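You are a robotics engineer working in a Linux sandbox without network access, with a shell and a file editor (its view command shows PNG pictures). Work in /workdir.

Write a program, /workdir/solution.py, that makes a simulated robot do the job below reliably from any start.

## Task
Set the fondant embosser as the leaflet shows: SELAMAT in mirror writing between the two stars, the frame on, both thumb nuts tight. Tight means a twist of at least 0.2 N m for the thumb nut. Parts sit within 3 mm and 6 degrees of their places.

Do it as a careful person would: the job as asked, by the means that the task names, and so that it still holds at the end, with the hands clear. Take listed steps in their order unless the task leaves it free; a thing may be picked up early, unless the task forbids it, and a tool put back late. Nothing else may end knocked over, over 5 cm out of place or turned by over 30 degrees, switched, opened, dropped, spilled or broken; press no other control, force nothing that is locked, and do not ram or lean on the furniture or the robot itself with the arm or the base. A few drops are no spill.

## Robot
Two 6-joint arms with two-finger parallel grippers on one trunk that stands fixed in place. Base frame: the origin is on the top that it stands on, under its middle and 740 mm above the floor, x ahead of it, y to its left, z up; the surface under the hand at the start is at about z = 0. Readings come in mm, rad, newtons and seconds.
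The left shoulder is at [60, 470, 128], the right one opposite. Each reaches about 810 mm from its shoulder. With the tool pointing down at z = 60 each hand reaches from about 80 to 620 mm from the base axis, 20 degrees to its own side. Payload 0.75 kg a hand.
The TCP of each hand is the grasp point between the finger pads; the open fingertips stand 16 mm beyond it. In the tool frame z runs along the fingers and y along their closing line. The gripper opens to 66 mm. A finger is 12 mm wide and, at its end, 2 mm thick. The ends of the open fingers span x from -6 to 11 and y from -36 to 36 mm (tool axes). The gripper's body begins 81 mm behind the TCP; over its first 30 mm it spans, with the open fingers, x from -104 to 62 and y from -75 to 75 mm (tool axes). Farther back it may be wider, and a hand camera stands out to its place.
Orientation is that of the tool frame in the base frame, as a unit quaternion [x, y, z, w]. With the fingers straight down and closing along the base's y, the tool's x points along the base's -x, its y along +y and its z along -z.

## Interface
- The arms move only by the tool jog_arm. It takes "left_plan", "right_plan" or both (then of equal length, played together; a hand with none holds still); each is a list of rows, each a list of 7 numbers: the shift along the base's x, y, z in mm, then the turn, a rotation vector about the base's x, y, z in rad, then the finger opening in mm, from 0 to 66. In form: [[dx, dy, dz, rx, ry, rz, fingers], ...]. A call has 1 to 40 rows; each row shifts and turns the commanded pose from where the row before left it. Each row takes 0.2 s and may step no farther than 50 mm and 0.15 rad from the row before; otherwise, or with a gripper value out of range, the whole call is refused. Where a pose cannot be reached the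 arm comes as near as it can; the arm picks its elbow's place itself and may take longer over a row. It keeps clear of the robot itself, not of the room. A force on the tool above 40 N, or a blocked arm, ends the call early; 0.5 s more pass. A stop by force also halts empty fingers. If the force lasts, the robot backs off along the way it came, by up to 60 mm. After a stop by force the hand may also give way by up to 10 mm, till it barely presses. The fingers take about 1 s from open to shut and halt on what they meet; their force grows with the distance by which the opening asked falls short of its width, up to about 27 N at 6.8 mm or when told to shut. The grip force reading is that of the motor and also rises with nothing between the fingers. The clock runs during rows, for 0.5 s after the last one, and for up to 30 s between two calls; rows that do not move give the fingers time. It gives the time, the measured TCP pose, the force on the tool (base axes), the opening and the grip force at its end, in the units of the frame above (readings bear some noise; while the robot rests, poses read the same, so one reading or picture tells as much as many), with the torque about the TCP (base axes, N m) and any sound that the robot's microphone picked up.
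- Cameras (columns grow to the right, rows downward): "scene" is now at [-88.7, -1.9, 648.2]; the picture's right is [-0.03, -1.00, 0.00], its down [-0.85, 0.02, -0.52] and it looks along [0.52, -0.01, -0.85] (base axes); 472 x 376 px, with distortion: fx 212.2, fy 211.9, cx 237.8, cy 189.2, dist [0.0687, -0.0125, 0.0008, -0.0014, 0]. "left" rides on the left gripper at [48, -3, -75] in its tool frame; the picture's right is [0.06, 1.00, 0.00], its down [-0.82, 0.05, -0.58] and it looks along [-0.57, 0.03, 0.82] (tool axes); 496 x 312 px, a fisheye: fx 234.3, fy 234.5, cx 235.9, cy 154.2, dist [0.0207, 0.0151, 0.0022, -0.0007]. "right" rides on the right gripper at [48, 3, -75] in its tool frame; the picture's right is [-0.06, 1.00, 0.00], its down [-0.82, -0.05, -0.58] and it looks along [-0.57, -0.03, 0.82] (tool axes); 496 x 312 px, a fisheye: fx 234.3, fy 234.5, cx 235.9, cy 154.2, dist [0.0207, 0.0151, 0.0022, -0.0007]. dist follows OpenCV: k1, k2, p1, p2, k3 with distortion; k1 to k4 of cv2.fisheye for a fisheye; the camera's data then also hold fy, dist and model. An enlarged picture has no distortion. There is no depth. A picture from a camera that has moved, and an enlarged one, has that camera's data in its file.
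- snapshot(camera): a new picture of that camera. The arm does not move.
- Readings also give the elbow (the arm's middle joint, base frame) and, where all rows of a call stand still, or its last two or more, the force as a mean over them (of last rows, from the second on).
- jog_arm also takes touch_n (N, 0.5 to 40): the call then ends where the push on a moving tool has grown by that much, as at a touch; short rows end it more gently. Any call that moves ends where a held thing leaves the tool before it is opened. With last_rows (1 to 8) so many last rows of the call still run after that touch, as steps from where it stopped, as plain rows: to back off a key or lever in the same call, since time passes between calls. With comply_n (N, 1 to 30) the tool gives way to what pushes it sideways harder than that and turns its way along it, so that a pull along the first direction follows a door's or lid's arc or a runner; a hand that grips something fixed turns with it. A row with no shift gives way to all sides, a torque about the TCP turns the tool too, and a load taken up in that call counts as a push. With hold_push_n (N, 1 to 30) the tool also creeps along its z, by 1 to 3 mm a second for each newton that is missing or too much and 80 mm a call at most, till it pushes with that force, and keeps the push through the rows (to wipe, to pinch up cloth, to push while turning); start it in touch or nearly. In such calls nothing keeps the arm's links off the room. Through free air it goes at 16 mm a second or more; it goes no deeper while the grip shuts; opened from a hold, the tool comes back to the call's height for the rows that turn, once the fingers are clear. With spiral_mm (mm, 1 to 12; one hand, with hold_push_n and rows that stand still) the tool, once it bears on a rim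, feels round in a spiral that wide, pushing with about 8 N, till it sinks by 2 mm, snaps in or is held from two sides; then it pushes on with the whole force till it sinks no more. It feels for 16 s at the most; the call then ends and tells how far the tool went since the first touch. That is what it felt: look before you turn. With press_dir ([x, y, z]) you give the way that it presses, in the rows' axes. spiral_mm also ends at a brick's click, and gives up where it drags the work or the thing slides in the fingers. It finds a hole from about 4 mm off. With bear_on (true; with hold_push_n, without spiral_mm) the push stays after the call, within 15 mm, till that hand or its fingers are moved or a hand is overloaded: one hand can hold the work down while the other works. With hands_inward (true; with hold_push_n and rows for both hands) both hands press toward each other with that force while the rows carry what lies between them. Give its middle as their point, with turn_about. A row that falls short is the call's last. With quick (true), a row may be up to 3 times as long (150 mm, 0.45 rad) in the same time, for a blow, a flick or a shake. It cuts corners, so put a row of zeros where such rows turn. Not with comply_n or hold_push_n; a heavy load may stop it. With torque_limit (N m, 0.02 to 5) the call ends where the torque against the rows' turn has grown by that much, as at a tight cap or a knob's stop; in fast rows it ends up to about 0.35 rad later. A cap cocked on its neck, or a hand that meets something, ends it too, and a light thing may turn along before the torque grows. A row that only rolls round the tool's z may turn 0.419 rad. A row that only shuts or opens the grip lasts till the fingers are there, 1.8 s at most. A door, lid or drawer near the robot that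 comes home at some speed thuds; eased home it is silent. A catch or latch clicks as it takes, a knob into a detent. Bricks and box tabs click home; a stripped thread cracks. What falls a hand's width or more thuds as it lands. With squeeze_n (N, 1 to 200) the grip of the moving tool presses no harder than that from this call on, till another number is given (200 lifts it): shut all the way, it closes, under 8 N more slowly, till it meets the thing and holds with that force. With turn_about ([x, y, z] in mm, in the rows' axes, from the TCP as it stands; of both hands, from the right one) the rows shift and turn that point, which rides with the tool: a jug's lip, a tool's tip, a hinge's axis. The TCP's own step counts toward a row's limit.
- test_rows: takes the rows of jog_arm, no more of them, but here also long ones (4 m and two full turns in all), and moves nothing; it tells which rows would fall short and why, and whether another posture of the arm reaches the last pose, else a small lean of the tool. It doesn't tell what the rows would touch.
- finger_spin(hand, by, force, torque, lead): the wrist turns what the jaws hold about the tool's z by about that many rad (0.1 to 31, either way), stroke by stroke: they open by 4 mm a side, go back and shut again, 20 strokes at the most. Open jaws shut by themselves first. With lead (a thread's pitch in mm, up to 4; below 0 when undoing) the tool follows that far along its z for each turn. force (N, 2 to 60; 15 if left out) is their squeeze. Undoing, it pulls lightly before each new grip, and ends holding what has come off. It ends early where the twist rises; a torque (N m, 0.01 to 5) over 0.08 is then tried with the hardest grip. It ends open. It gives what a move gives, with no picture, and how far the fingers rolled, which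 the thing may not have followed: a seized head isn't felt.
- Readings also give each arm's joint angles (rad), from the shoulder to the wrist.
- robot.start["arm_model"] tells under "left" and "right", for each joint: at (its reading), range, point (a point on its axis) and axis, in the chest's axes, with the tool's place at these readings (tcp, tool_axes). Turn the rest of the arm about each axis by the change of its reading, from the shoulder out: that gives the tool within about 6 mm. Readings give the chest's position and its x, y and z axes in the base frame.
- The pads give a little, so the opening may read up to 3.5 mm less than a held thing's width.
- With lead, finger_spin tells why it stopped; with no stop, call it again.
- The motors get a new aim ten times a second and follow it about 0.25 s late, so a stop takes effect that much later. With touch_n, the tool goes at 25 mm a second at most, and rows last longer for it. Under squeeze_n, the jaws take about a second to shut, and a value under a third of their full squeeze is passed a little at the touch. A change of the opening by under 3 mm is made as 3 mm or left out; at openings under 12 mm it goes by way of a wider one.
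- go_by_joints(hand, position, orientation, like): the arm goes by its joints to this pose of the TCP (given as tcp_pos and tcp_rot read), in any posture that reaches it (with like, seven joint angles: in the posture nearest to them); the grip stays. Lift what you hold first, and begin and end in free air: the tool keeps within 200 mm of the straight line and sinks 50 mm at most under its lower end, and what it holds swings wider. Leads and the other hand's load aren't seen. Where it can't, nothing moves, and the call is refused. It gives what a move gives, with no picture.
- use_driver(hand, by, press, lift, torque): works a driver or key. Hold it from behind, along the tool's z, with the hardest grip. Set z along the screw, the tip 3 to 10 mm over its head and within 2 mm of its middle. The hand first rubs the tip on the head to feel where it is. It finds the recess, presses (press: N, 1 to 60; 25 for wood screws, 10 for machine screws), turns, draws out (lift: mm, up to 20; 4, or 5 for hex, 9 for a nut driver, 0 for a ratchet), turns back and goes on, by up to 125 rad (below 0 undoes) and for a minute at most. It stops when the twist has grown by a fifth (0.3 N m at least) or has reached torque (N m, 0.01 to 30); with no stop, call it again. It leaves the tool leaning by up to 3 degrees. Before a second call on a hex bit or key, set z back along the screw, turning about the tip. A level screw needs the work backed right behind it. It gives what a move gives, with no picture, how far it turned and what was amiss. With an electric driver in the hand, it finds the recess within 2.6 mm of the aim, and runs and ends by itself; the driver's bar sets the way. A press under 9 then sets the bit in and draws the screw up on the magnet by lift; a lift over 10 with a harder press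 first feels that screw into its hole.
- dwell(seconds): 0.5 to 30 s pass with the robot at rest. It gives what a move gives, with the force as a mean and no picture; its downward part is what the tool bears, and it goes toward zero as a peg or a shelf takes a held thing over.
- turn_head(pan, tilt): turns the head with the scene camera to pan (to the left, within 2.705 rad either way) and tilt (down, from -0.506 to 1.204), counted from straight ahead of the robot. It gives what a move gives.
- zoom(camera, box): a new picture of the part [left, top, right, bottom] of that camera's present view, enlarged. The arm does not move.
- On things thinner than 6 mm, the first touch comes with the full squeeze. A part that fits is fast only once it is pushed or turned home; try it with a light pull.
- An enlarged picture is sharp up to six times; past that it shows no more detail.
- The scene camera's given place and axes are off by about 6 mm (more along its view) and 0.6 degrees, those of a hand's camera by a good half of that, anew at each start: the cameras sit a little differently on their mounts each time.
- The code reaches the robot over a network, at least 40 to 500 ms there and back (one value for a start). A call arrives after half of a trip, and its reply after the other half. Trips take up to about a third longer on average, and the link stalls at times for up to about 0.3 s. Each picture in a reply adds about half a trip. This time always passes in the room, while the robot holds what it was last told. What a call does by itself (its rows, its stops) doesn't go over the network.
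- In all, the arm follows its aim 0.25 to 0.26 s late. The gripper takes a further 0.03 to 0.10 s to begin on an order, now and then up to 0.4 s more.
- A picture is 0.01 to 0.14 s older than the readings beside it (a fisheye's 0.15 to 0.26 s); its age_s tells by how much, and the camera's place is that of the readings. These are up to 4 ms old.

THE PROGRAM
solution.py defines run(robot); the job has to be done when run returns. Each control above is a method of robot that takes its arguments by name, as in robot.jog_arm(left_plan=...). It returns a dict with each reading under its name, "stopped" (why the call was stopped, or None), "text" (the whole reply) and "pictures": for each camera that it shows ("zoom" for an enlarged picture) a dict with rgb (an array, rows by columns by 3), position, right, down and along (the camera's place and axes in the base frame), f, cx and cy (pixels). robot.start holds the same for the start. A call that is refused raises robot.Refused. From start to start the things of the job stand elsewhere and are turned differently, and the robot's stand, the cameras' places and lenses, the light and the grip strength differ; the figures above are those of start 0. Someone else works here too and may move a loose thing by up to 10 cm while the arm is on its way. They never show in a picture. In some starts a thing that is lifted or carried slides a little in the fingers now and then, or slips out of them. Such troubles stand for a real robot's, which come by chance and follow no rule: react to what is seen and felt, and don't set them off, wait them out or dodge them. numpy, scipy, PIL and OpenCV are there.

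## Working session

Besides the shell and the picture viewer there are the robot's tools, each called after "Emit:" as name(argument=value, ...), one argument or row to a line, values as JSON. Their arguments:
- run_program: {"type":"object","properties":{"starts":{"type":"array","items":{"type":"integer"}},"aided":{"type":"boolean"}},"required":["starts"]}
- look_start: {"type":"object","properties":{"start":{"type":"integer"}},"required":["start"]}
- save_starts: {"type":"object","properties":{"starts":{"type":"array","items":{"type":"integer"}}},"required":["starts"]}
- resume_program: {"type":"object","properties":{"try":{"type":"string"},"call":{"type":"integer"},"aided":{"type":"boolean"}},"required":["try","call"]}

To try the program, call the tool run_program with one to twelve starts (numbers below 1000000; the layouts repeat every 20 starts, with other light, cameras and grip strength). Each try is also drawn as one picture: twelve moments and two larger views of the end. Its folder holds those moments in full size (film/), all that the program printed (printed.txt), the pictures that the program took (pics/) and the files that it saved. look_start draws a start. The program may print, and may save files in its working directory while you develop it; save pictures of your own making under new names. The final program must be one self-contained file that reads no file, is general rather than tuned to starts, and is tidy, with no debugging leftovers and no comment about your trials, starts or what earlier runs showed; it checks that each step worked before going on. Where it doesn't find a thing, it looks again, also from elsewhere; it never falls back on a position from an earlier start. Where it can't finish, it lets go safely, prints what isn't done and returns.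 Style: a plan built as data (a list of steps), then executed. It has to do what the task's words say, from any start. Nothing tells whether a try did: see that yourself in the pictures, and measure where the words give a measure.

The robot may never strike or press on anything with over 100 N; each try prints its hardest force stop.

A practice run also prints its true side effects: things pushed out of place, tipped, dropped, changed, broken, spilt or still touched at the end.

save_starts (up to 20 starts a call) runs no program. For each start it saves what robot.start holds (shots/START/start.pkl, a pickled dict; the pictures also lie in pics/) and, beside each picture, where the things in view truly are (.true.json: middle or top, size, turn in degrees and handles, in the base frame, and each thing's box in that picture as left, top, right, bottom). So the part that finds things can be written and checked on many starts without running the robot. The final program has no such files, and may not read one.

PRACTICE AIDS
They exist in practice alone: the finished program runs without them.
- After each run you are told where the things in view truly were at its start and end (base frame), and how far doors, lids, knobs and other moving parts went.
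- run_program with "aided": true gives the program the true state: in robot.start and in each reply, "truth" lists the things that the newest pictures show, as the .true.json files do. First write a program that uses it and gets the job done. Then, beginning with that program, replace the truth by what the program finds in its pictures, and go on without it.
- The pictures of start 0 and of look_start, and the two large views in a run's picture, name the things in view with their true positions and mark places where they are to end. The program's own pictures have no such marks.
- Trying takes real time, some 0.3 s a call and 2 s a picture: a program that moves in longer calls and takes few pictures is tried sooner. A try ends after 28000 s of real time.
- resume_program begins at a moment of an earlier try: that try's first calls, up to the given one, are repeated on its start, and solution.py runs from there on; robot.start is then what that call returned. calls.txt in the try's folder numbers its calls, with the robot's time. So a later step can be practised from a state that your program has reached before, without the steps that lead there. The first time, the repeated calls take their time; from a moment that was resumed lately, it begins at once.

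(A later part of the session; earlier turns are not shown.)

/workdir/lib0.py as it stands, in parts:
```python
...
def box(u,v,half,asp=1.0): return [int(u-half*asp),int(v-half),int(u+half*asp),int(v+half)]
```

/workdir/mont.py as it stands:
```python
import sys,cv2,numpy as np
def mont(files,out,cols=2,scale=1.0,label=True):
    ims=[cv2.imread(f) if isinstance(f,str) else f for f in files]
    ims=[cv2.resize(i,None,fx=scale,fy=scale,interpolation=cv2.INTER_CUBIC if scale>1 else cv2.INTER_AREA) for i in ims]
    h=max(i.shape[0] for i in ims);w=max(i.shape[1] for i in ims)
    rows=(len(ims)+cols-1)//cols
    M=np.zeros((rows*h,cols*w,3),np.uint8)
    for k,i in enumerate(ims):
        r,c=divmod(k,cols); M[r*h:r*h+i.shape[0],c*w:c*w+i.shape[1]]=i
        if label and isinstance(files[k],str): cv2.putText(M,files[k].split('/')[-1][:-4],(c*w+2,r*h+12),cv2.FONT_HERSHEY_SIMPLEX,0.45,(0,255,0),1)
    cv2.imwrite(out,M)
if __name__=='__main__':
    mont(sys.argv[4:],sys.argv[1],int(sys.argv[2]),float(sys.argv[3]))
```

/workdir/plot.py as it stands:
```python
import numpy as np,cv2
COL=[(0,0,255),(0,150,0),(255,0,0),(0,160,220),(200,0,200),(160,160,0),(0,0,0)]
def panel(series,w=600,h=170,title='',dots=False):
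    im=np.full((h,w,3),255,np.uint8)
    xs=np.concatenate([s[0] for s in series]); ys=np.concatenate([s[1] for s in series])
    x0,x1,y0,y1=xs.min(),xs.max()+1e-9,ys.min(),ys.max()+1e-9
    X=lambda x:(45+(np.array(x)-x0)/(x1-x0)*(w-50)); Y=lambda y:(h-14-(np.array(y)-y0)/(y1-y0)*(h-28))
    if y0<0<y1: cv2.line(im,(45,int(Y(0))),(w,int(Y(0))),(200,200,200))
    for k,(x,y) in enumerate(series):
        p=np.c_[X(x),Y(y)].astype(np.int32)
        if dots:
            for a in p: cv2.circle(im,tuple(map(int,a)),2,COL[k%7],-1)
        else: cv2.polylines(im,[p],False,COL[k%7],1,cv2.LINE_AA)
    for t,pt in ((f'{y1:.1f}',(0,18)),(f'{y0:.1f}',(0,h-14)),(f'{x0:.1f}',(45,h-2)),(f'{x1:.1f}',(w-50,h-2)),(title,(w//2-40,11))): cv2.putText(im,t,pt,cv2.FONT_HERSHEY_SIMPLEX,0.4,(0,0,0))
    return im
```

View /workdir/tmp/a.png

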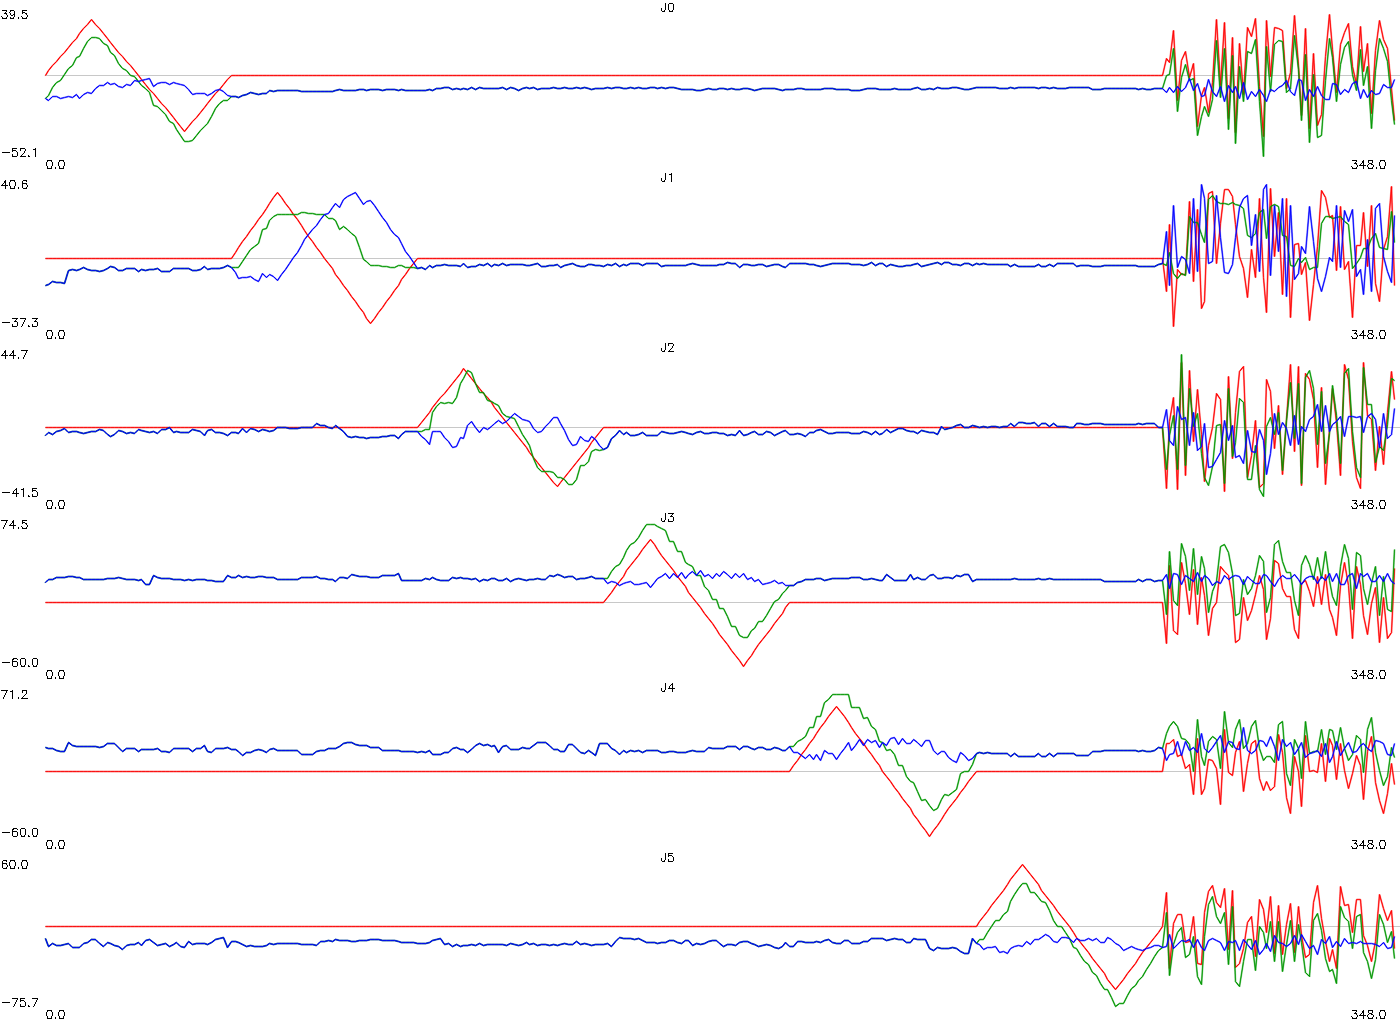

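```bash
cd /workdir
python3 - <<'EOF'
import pickle,numpy as np,cv2
from mont import mont
L=pickle.load(open('/workdir/runs/006_start0/log.pkl','rb'))
Z=[r['pictures']['zoom'] for n,kw,r,l in L if n=='zoom']
def rect(p,x0,x1,y0,y1,z,s):
    X,Y=np.meshgrid(np.arange(x1,x0,-1/s),np.arange(y1,y0,-1/s),indexing='ij')
    d=np.stack([X,Y,X*0+z],-1)-p['position']; zz=d@p['along']
    u=p['f']*(d@p['right'])/zz+p['cx']; v=p['f']*(d@p['down'])/zz+p['cy']
    im=cv2.remap(p['rgb'][...,::-1].copy(),u.astype('f4'),v.astype('f4'),cv2.INTER_CUBIC)
    for y in range(int(y0),int(y1),10): cv2.line(im,(int((y1-y)*s),0),(int((y1-y)*s),8 if y%50 else 16),(0,255,0))
    for x in range(int(x0),int(x1),10): cv2.line(im,(0,int((x1-x)*s)),(8 if x%50 else 16,int((x1-x)*s)),(0,255,0))
    return im
mont([rect(Z[0],250,360,-40,150,26,6),rect(Z[2],380,470,-40,150,32,6)],'/workdir/tmp/a.png',1)
EOF
```

```text
(no output)
```

View /workdir/tmp/a.png

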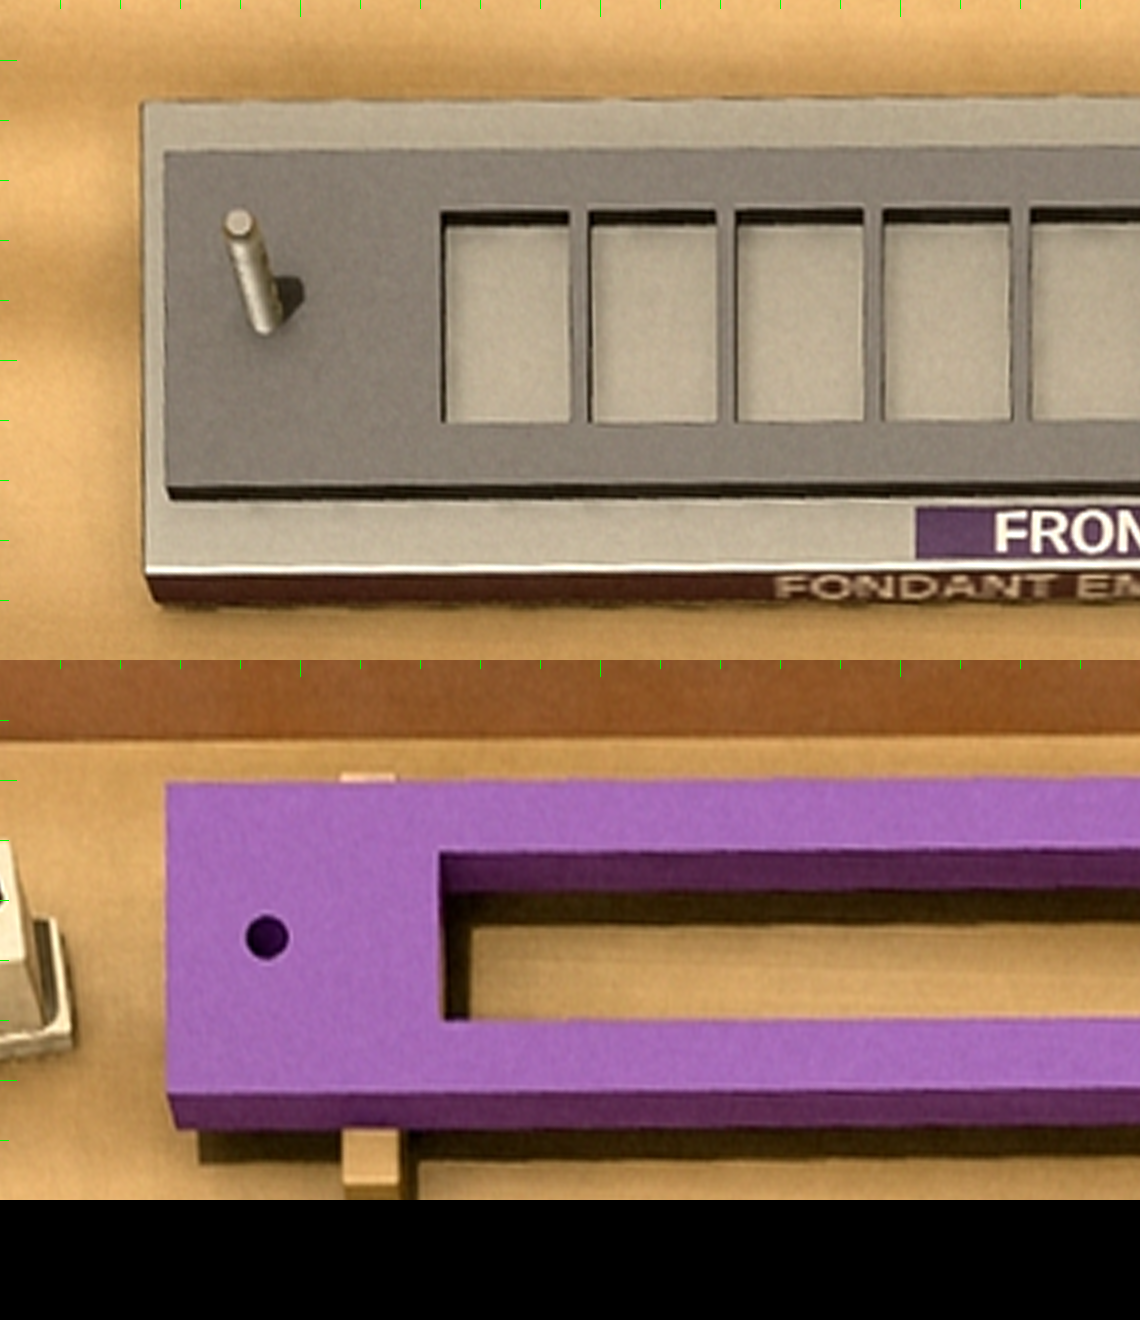

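```bash
cd /workdir; mkdir -p src; cat > src/a_geom.py <<'EOF'
"""Sets the fondant embosser: nine tiles in the leaflet's order, the clamp frame, both thumb nuts.

Lengths are in mm and angles in rad. A pose is a 4 x 4 matrix.
"""
import itertools

import cv2
import numpy as np
from scipy.spatial.transform import Rotation

X, Y, Z = np.eye(3)


# ---------------------------------------------------------------- geometry

def turn(vector):
    return Rotation.from_rotvec(np.array(vector, float)).as_matrix()


def turn_of(matrix):
    return Rotation.from_matrix(matrix[:3, :3]).as_rotvec()


def pose(axes=None, at=(0, 0, 0)):
    T = np.eye(4)
    if axes is not None:
        T[:3, :3] = axes
    T[:3, 3] = at
    return T


def flat(x, y, z, yaw=0.0):
    return pose(turn(yaw * Z), (x, y, z))


def inv(T):
    return pose(T[:3, :3].T, -T[:3, :3].T @ T[:3, 3])


def apply(T, points):
    return np.asarray(points, float) @ T[:3, :3].T + T[:3, 3]


def moved(T, step):
    """The pose shifted by step[:3] and turned about its own origin by step[3:], in the outer axes."""
    step = np.r_[step, np.zeros(6 - len(step))]
    return pose(turn(step[3:]) @ T[:3, :3], T[:3, 3] + step[:3])


def step_between(A, B):
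    return np.r_[B[:3, 3] - A[:3, 3], turn_of(B[:3, :3] @ A[:3, :3].T)]


def norm(v):
    return float(np.linalg.norm(v))


def unit(v):
    return np.asarray(v, float) / np.linalg.norm(v, axis=-1, keepdims=True)


def wrap(angle):
    return (angle + np.pi) % (2 * np.pi) - np.pi


def yaw_of(T):
    return float(np.arctan2(T[1, 0] - T[0, 1], T[0, 0] + T[1, 1]))


def tilt_of(T):
    return float(np.arccos(np.clip(T[2, 2], -1, 1)))


def corners(box):
    return np.array(list(itertools.product(*zip(*box))), float)


def ray_hits_box(eye, points, box, margin=0.2):
    """Which of the points the box (low corner, high corner) hides from the eye."""
    ray = points - eye
    ray = np.where(np.abs(ray) < 1e-9, 1e-9, ray)
    a, b = (np.add(box[0], margin) - eye) / ray, (np.subtract(box[1], margin) - eye) / ray
    enter, leave = np.minimum(a, b).max(1), np.maximum(a, b).min(1)
    return (enter < leave) & (enter < 1) & (leave > 0)
EOF
cat > v0.py <<'EOF'
exec(open('/workdir/src/a_geom.py').read())
class View:
    def __init__(s,p,T=None):
        s.rgb=p['rgb']; s.f=p['f']; s.c=np.array([p['cx'],p['cy']])
        R=Rotation.from_matrix(np.c_[p['right'],p['down'],p['along']]).as_matrix()
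        s.T=pose(R,p['position']) if T is None else T
        s.log=cv2.GaussianBlur(np.log(s.rgb.astype('f4')+14),(0,0),0.7)
    def project(s,P):
        c=apply(inv(s.T),P); return s.f*c[...,:2]/np.maximum(c[...,2:],1e-3)+s.c
class Model:
    def __init__(s,sp): s.rows=[]; s.boxes=[]; s.sp=sp
    def line(s,a,b,n1,n2=None,tag=0):
        a,b=np.array(a,float),np.array(b,float); L=norm(b-a); n=s.sp(L)
        for t in (np.arange(n)+.5)/n: s.rows.append(np.r_[a+(b-a)*(0.06+0.88*t),(b-a)/L,n1,n1 if n2 is None else n2,tag])
    def rect(s,x0,x1,y0,y1,z,up,side,tag=0):
        for a,b,n in (((x0,y0),(x1,y0),-Y),((x0,y1),(x1,y1),Y),((x0,y0),(x0,y1),-X),((x1,y0),(x1,y1),X)):
            s.line((*a,z),(*b,z),n*side if side else up*Z,up*Z if up else None,tag)
    def done(s): s.A=np.array(s.rows); return s
def visible(m,view,T):
    eye=apply(inv(T),view.T[:3,3]); P=m.A[:,:3]; v=unit(eye-P)
    ok=((v*m.A[:,6:9]).sum(1)>0.05)|((v*m.A[:,9:12]).sum(1)>0.05)
    for b in m.boxes: ok&=~ray_hits_box(eye,P,b)
    uv=view.project(apply(T,P)); h,w=view.rgb.shape[:2]
    return ok&(uv>4).all(1)&(uv<[w-5,h-5]).all(1)&(apply(inv(view.T)@T,P)[:,2]>20)
def peaks(view,uv,n,R,half=3):
    d=np.arange(-R-4,R+5); t=np.c_[-n[:,1],n[:,0]]; a=np.linspace(-half,half,5)
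    pts=(uv[:,None,None]+d[None,:,None,None]*n[:,None,None]+a[None,None,:,None]*t[:,None,None]).astype('f4').reshape(len(uv),-1,2)
    prof=cv2.remap(view.log,pts[...,0],pts[...,1],cv2.INTER_LINEAR,borderMode=cv2.BORDER_REPLICATE).reshape(len(uv),len(d),5,3).mean(2)
    g=np.linalg.norm(prof[:,2:]-prof[:,:-2],axis=2)/2
    m,l,r=g[:,3:-3],g[:,2:-4],g[:,4:-2]
    sharp=m-0.7*np.minimum(g[:,:-6],g[:,6:])
    s=np.where((m>=l)&(m>r),sharp/(sharp+0.04),0)
    off=d[4:-4]+0.5*(l-r)/np.minimum(l-2*m+r,-1e-6)*(s>0)
    k=np.argsort(-s,axis=1)[:,:max(3,R//2)]
    return np.take_along_axis(off,k,1),np.take_along_axis(s,k,1)
def lin(view,T,A):
    P=apply(T,A[:,:3]); uv=view.project(P); t=unit(view.project(P+0.1*A[:,3:6]@T[:3,:3].T)-uv); n=np.c_[t[:,1],-t[:,0]]
    G=np.stack([((view.project(P+0.01*e)-uv)*n).sum(1)/0.01 for e in np.eye(3)],1)
    return uv,n,G,np.c_[G,np.cross(P-T[:3,3],G)]
def em(Jm,off,st,x,info,sig,eps=0.1):
    for s in sig:
        r=off-(Jm@x)[:,None]; w=st*np.exp(-r*r/(2*s*s)); tot=w.sum(1)+eps; w=w/tot[:,None]; W=w.sum(1)
        H=(Jm.T*W)@Jm/(s*s)
        x=np.linalg.solve(H+info,Jm.T@(w*off).sum(1)/(s*s))
    return x,np.log(tot/eps).mean(),H
def fit(m,view,T,sd,rounds=((40,(12,9,7,5,4,3)),(14,(5,4,3,2,1.5)),(6,(2,1.5,1,1))),starts=300):
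    rng=np.random.default_rng(0); sd=np.array(sd,float)
    for k,(R,sig) in enumerate(rounds):
        A=m.A[visible(m,view,T)]
        if len(A)<20: return T,0
        uv,n,G,Jm=lin(view,T,A); off,st=peaks(view,uv,n,R); info=np.diag(1/sd**2)
        xs=[np.zeros(6)]+([rng.normal(size=6)*sd*0.6 for _ in range(starts//10)] if k==0 else [rng.normal(size=6)*sd*0.1 for _ in range(8)] if k==1 else [])
        x,sc,H=max((em(Jm,off,st,x0,info,sig) for x0 in xs),key=lambda r:r[1])
        T=moved(T,x)
    return T,sc
def draw(m,view,T,im=None,col=(0,255,0)):
    im=view.rgb[...,::-1].copy() if im is None else im
    for u in view.project(apply(T,m.A[visible(m,view,T),:3])): cv2.circle(im,(int(round(u[0]*16)),int(round(u[1]*16))),12,col,-1,cv2.LINE_AA,4)
    return im
EOF
cat > cal_bed.py <<'EOF'
from v0 import *
import pickle
from mont import mont
np.set_printoptions(precision=2,suppress=True,linewidth=170)
L=pickle.load(open('/workdir/runs/006_start0/log.pkl','rb'))
Zs=[(kw['camera'],r['pictures']['zoom'],l,kw['box']) for n,kw,r,l in L if n=='zoom']
names='bx by bz px py pz pitch hx hy stud sr sz lx0 lx1 ly'.split()
p0=np.array([40,160,8,28,156,11,24.5,17.75,10.75,139.5,2.5,41,-39,-30,30.])
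def bed(p):
    bx,by,bz,px,py,pz,pitch,hx,hy,stud,sr,sz,lx0,lx1,ly=p
    m=Model(lambda L:max(1,int(round(L/3.0+0.13))) if L<50 else 12 if L<100 else 70)
    m.sp=lambda L: 3 if L<15 else 6 if L<26 else 9 if L<45 else 14 if L<100 else 70
    m.rect(-bx,bx,-by,by,bz-0.3,1,0); m.rect(-px,px,-py,py,pz,1,0); m.rect(-px,px,-py,py,bz,0,1)
    m.rect(lx0,lx1,-ly,ly,bz,1,0)
    for k in range(-4,5):
        m.rect(-hx,hx,k*pitch-hy,k*pitch+hy,pz,1,0); m.rect(-hx,hx,k*pitch-hy,k*pitch+hy,bz,0,-1)
    m.boxes=[((-bx,-by,0),(bx,by,bz-0.3)),((-px,-py,bz-1),(-hx,py,pz)),((hx,-py,bz-1),(px,py,pz)),((-px,-py,bz-1),(px,-4*pitch-hy,pz)),((-px,4*pitch+hy,bz-1),(px,py,pz))]+[((-px,k*pitch+hy,bz-1),(px,(k+1)*pitch-hy,pz)) for k in range(-4,4)]
    for s in(-1,1):
        for a in np.arange(12)*np.pi/6:
            m.rows.append(np.r_[sr*np.cos(a),s*stud+sr*np.sin(a),sz-0.3,-np.sin(a),np.cos(a),0,Z,Z,0])
    return m.done()
if __name__=='__main__':
    m=bed(p0); T0=flat(305,-35,14); res=[]; ims=[]
    for i,(c,p,l,b) in enumerate(Zs):
        v=View(p)
        if visible(m,v,T0).sum()<150 or (c!='scene' and b[0]>150): continue
        T,sc=fit(m,v,T0,[6,6,6,.04,.04,.04]); print(i,c,round(sc,2),T[:3,3]-T0[:3,3],np.degrees(turn_of(T))); res.append((i,T,sc)); ims.append(draw(m,v,T))
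    pickle.dump(res,open('tmp/bedfit.pkl','wb'))
    mont(ims[3:15],'tmp/a.png',4,0.8)
EOF
time python3 cal_bed.py
```

```text
0 scene 2.01 [2.09 2.45 1.34] [-1.35  0.65 -0.47]
1 scene 2.04 [1.35 3.03 2.46] [0.58 0.77 0.61]
2 scene 2.02 [ 6.12  2.79 -3.78] [0.24 3.4  0.55]
3 scene 2.04 [2.43 2.51 1.56] [0.45 4.41 0.7 ]
6 scene 2.22 [1.26 2.88 4.32] [ 0.14 -1.96  0.36]
7 scene 2.06 [0.64 2.71 3.49] [-0.04  1.12  0.29]
8 right 2.02 [-6.72  4.78  9.5 ] [ 1.85 -0.6   0.03]
9 right 1.85 [-6.96  2.94  9.17] [ 1.08 -0.63 -0.05]
11 right 1.88 [-7.09  2.21  9.37] [ 1.74 -0.91 -0.11]
13 right 1.87 [-7.24  2.02  7.53] [ 1.6  -1.1  -0.03]
14 right 1.81 [-7.77  2.83  4.99] [1.46 0.   0.21]
15 right 1.93 [-7.14  3.8   5.92] [ 0.95 -0.61  0.29]
16 right 1.91 [-7.98  8.6   7.66] [1.72 1.99 0.27]
17 right 1.84 [ -3.96 -13.09   5.23] [ 3.01 -0.41  0.59]
18 right 1.92 [-3.79 10.49 11.01] [ 2.25 -0.19  0.1 ]
20 right 1.94 [3.33 7.06 8.42] [ 1.26 -0.72  0.03]
21 right 1.98 [3.66 7.1  6.32] [ 0.98 -1.25  0.12]
22 right 1.91 [ 6.93  4.46 10.14] [ 0.72 -2.48 -0.74]
23 right 1.94 [-8.09 10.24  7.67] [1.88 0.73 0.91]
24 right 1.93 [-4.39  1.14  8.41] [ 1.45 -0.79 -0.36]
25 right 1.07 [-11.62  14.6  -12.17] [ 2.88  2.1  -0.86]
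43 right 1.12 [-4.16  9.76 -0.55] [-2.35 -2.45 -4.74]
45 right 1.52 [-6.07  8.48  4.45] [2.49 0.07 0.72]
47 left 1.51 [13.76 -2.65 -9.7 ] [3.86 1.74 6.81]
48 left 1.5 [12.93 -3.28 -6.46] [2.4  1.12 6.23]
50 left 1.32 [ 9.28  3.5  -1.77] [0.24 2.3  6.24]
51 left 1.65 [ 3.35 -3.48 -0.75] [0.68 3.36 5.72]
52 left 1.83 [ 2.94 -5.9   0.38] [1.41 5.19 5.24]
53 left 1.1 [ 3.18 -9.58 -1.79] [ 0.98 -7.29  0.  ]
54 left 2.01 [ 9.57  7.04 -3.53] [1.42 3.33 5.94]
55 left 1.96 [ 3.05  8.07 -0.99] [1.56 4.38 5.83]
56 left 1.93 [ 1.83  3.51 -1.15] [1.28 5.92 4.97]
57 left 0.96 [ 1.21 -8.6  -0.31] [-1.4  -1.25 -2.08]
real	0m3.492s
user	0m3.153s
sys	0m0.337s
```

View /workdir/tmp/a.png

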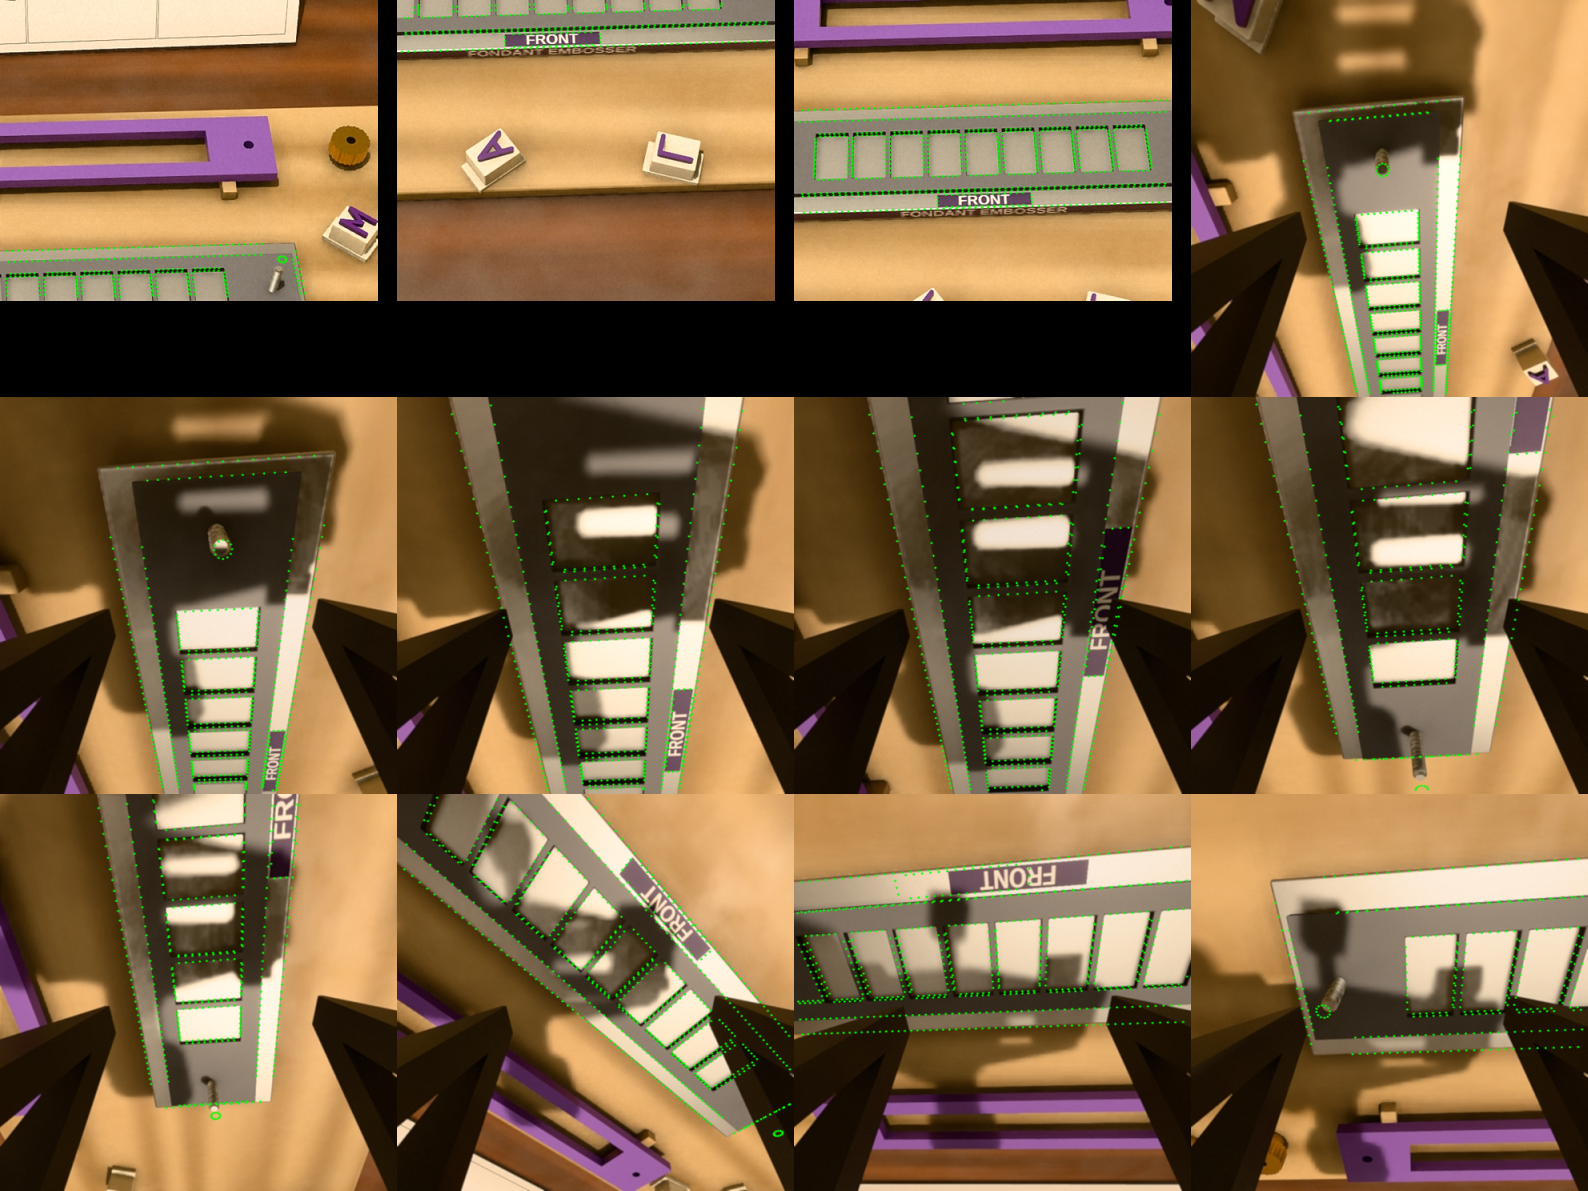

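```bash
cd /workdir; cat > bundle.py <<'EOF'
from v0 import *
def bundle(make,p,items,free,sd=(3,3,3,.02,.02,.02),its=((6,2.5),(5,1.5),(4,1.2),(3,1),(3,0.8),(3,0.8)),vis=None,pk=None):
    """items: list of [view,T,key]"""
    p=np.array(p,float); nf=len(free); vis=vis or visible
    for R,s in its:
        for rep in range(2):
            ms={k:make(p,k) for k in {i[2] for i in items}}
            dm={k:[(make(p+0.01*np.eye(len(p))[j],k).A[:,:3]-ms[k].A[:,:3])/0.01 for j in free] for k in ms}
            N=nf+6*len(items); H=np.zeros((N,N)); g=np.zeros(N); rs=[]
            for a,(v,T,k) in enumerate(items):
                ok=vis(ms[k],v,T); A=ms[k].A[ok]; uv,n,G,Jm=lin(v,T,A); off,st=peaks(v,uv,n,R) if pk is None else pk(v,uv,n,R,A)
                w=st*np.exp(-off**2/(2*s*s)); w/=(w.sum(1)+0.1)[:,None]; W=w.sum(1)
                Jp=np.stack([((d[ok]@T[:3,:3].T)*G).sum(1) for d in dm[k]],1); Jf=np.c_[Jp,Jm]; ix=np.r_[np.arange(nf),nf+6*a+np.arange(6)]
                H[np.ix_(ix,ix)]+=(Jf.T*W)@Jf; g[ix]+=Jf.T@(w*off).sum(1); rs.append(np.sqrt((w*off**2).sum()/w.sum()))
            H+=np.diag(np.r_[np.ones(nf)*0.3,np.tile(1/np.array(sd)**2,len(items))])
            x=np.linalg.solve(H,g); p[free]+=x[:nf]
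            for a,it in enumerate(items): it[1]=moved(it[1],x[nf+6*a:nf+6*a+6])
    return p,np.sqrt(np.diag(np.linalg.inv(H))[:nf]),np.array(rs)
EOF
python3 - <<'EOF'
import sys; sys.path.insert(0,'/workdir')
from cal_bed import *
from bundle import *
def make(p,k):
    m=bed(p[:15]); bx,by=p[:2]
    m.rect(-bx,bx,-by,by,p[15],0,1)
    return m.done()
p=np.r_[p0,0.3]; p[2]=10;p[5]=14; p[11]=41
m=make(p,0); items=[]; T0=flat(305,-35,14); idx=[]
for i,(c,pp,l,b) in enumerate(Zs):
    if i in (0,1,7,8,9,11,13,14,15,16,18,20,21,22,23,24,54,55,56):
        v=View(pp); T=[r[1] for r in pickle.load(open('tmp/bedfit.pkl','rb')) if r[0]==i][0]@flat(0,0,-3)
        T,sc=fit(m,v,T,[1,1,1,.01,.01,.01]); items.append([v,T,0]); idx.append(i)
free=[1,2,3,4,7,8,9,10,11,12,13,14,0]
free=[0,2,3,4,6,7,8,9,10,11,12,13,14,15]
p,sd,rs=bundle(make,p,items,free,its=((10,5),(8,3),(6,2),(4,1.2),(3,1),(3,0.8),(3,0.8)))
print(dict(zip(names+['b0'],np.round(p,2).tolist()))); print(sd,rs)
m=make(p,0)
mont([draw(m,v,T) for v,T,k in [items[i] for i in (0,4,7,10,13,17)]],'tmp/a.png',3,1.1)
EOF
```

```text
{'bx': 39.65, 'by': 160.0, 'bz': 10.04, 'px': 28.1, 'py': 155.86, 'pz': 14.0, 'pitch': 24.66, 'hx': 17.83, 'hy': 10.79, 'stud': 138.78, 'sr': 2.03, 'sz': 38.89, 'lx0': -38.61, 'lx1': -29.89, 'ly': 30.03, 'b0': -2.0}
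[0.02 0.03 0.01 0.05 0.01 0.01 0.01 0.07 0.04 0.09 0.04 0.03 0.05 0.11] [0.64 0.65 0.64 0.65 0.62 0.57 0.58 0.6  0.64 0.51 0.53 0.65 0.65 0.67 0.43 0.66 0.64 0.63 0.55]
```

View /workdir/tmp/a.png

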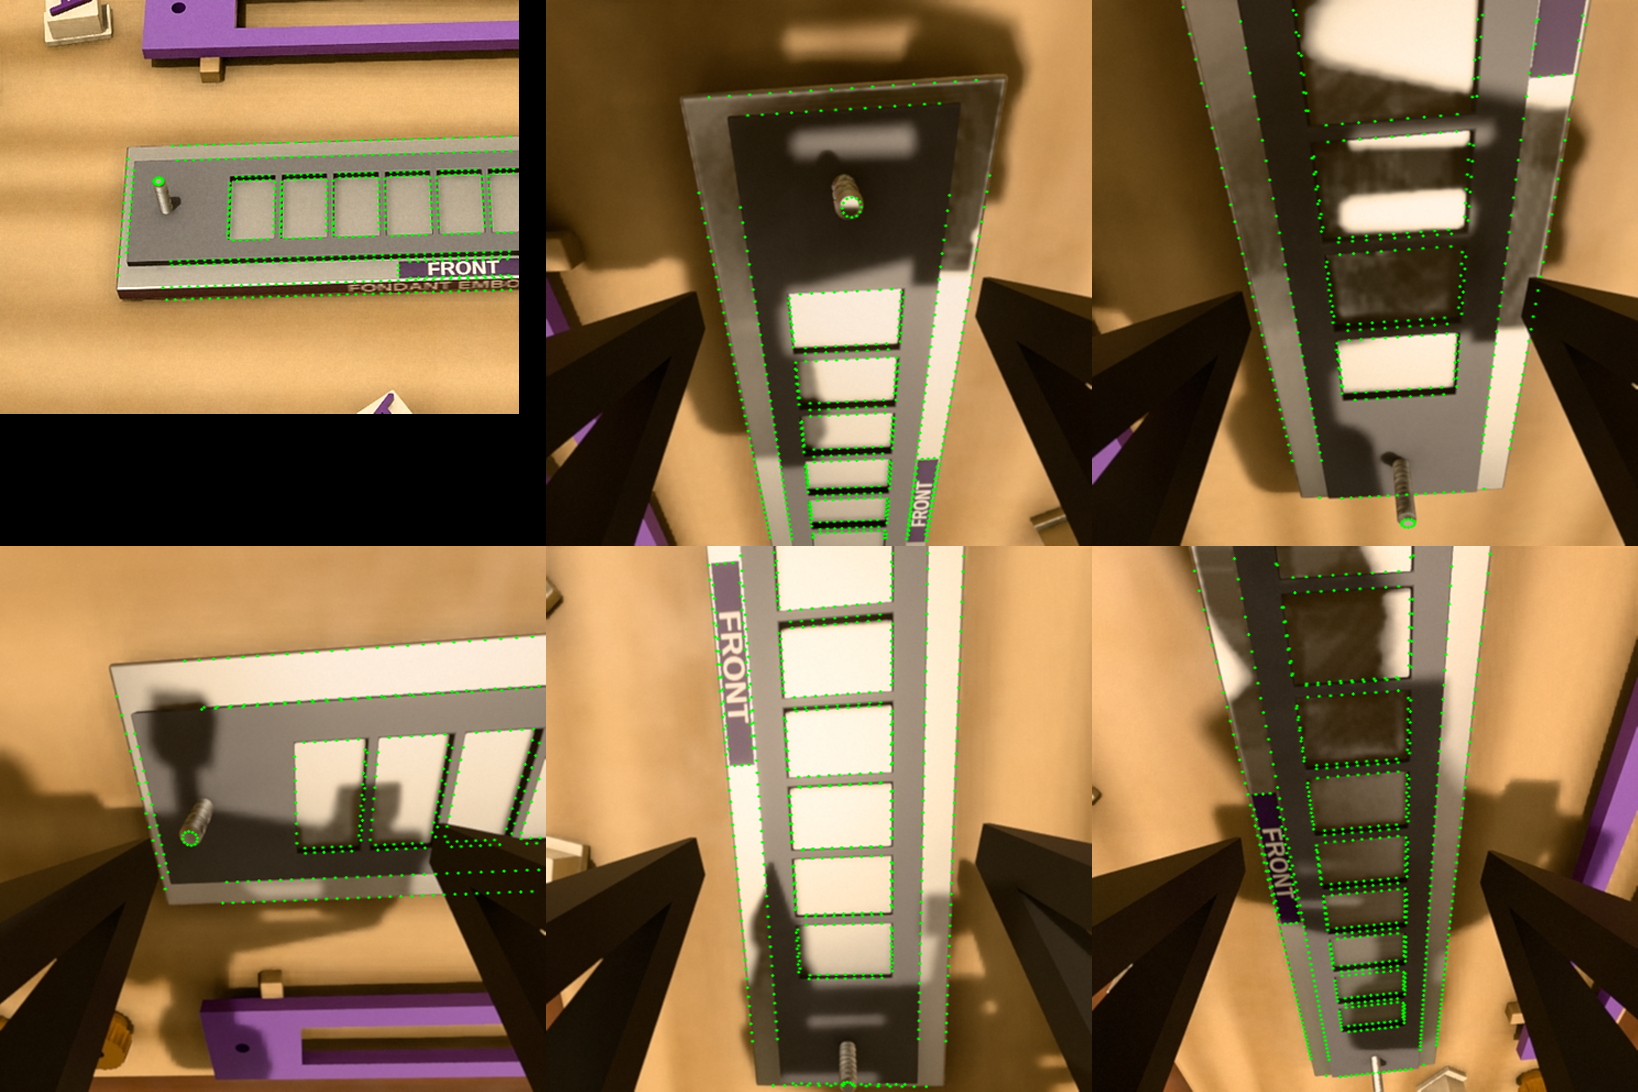

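```bash
cd /workdir
python3 - <<'EOF'
import sys; sys.path.insert(0,'/workdir')
from cal_bed import *
import json
def tilebox(p):
    fx,fy,fz,bx,by,bz=p[:6]
    m=Model(lambda L: 3 if L<8 else 10)
    m.rect(-bx,bx,-by,by,bz,1,0)
    for s in(-1,1):
        m.line((s*fx,-fy,fz),(s*fx,fy,fz),Z,s*X); m.line((s*fx,-fy,0.2),(s*fx,fy,0.2),s*X,-Z); m.line((-fx,s*fy,0.2),(fx,s*fy,0.2),s*Y,-Z)
        for t in(-1,1):
            m.line((s*bx,t*by,fz),(s*bx,t*by,bz),s*X,t*Y); m.line((s*fx,t*fy,0),(s*fx,t*fy,fz),s*X,t*Y); m.line((s*bx,t*fy,fz),(s*fx,t*fy,fz),Z,t*Y)
    m.boxes=[((-fx,-fy,0.2),(fx,fy,fz)),((-bx,-by,fz-1),(bx,by,bz))]
    return m.done()
tr=json.load(open('shots/0/pics/000_scene.true.json'))['things']
m=tilebox([16.8,9.8,4,12.8,9.8,22]); ims=[]; out=[]
for i,(c,p,l,b) in enumerate(Zs):
    if c=='scene' or b[0]<150: continue
    v=View(p); tcp=np.array(l[c+'_tcp_pos'])
    t=min(tr[:9],key=lambda t:norm(tcp[:2]-t['centre'][:2]))
    if norm(tcp[:2]-t['centre'][:2])>15: continue
    T=flat(*t['centre'][:2],14,np.radians(t['yaw']+90))
    f=v.rgb.astype(float); pur=((f[...,2]>f[...,1]*1.05+3)).astype('u1')
    n,lab,stt,cen=cv2.connectedComponentsWithStats(pur); k=1+np.argmax(stt[1:,4])
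    g=apply(T,[0,0,23.5]); ray=v.T[:3,:3]@np.r_[(cen[k]-v.c)/v.f,1]; P=v.T[:3,3]+unit(ray)*norm(g-v.T[:3,3])
    T=moved(T,P-g)
    T,sc=fit(m,v,T,[2,2,6,.05,.05,.06],rounds=((60,(20,12,9,7,5,4,3)),(14,(5,4,3,2,1.5)),(6,(2,1.5,1,1))),starts=1500); print(i,t['name'],sc,np.degrees(turn_of(T@flat(0,0,0,-np.radians(t['yaw']+90)))))
    Xg,Yg=np.meshgrid(np.arange(15,-15,-1/12),np.arange(12,-12,-1/12),indexing='ij')
    uv=v.project(apply(T,np.stack([Xg,Yg,Xg*0+24.5],-1))).astype('f4')
    r=cv2.remap(v.rgb[...,::-1].copy(),uv[...,0],uv[...,1],cv2.INTER_LINEAR); r=(255*(r/255.)**0.6).astype('u1')
    for a in range(-10,11,5):
        cv2.line(r,(0,(15-a)*12),(288,(15-a)*12),(0,255,0)); cv2.line(r,((12-a)*12,0),((12-a)*12,360),(0,255,0))
    ims.append(np.vstack([cv2.resize(draw(m,v,T),(288,288),interpolation=cv2.INTER_AREA),r])); out.append((i,t['name'],T))
pickle.dump(out,open('tmp/tilefit.pkl','wb'))
mont(ims,'tmp/a.png',5)
EOF
```

```text
33 letter m tile 1.3531086946477318 [ 0.27 -2.59 -0.08]
35 letter m tile 1.7593231281743478 [ 1.82 -1.6  -0.1 ]
37 star tile 1.7504445398611994 [-1.33  0.01 -0.15]
40 letter t tile 1.1438960647518728 [ 6.7  -3.54 -0.86]
42 letter t tile 1.6282204849982027 [3.15 1.25 0.3 ]
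44 letter l tile 1.9769145602438152 [ 0.32 -2.01 -0.73]
46 letter a tile 1.9573331447519224 [ 2.24 -1.81  0.25]
60 letter e tile 1.662341037386162 [-0.49  1.73  6.51]
62 letter s tile 1.7496787683432173 [-2.3   3.66  6.45]
64 star tile 1.3243983421979875 [ 2.48 -0.12  6.21]
```

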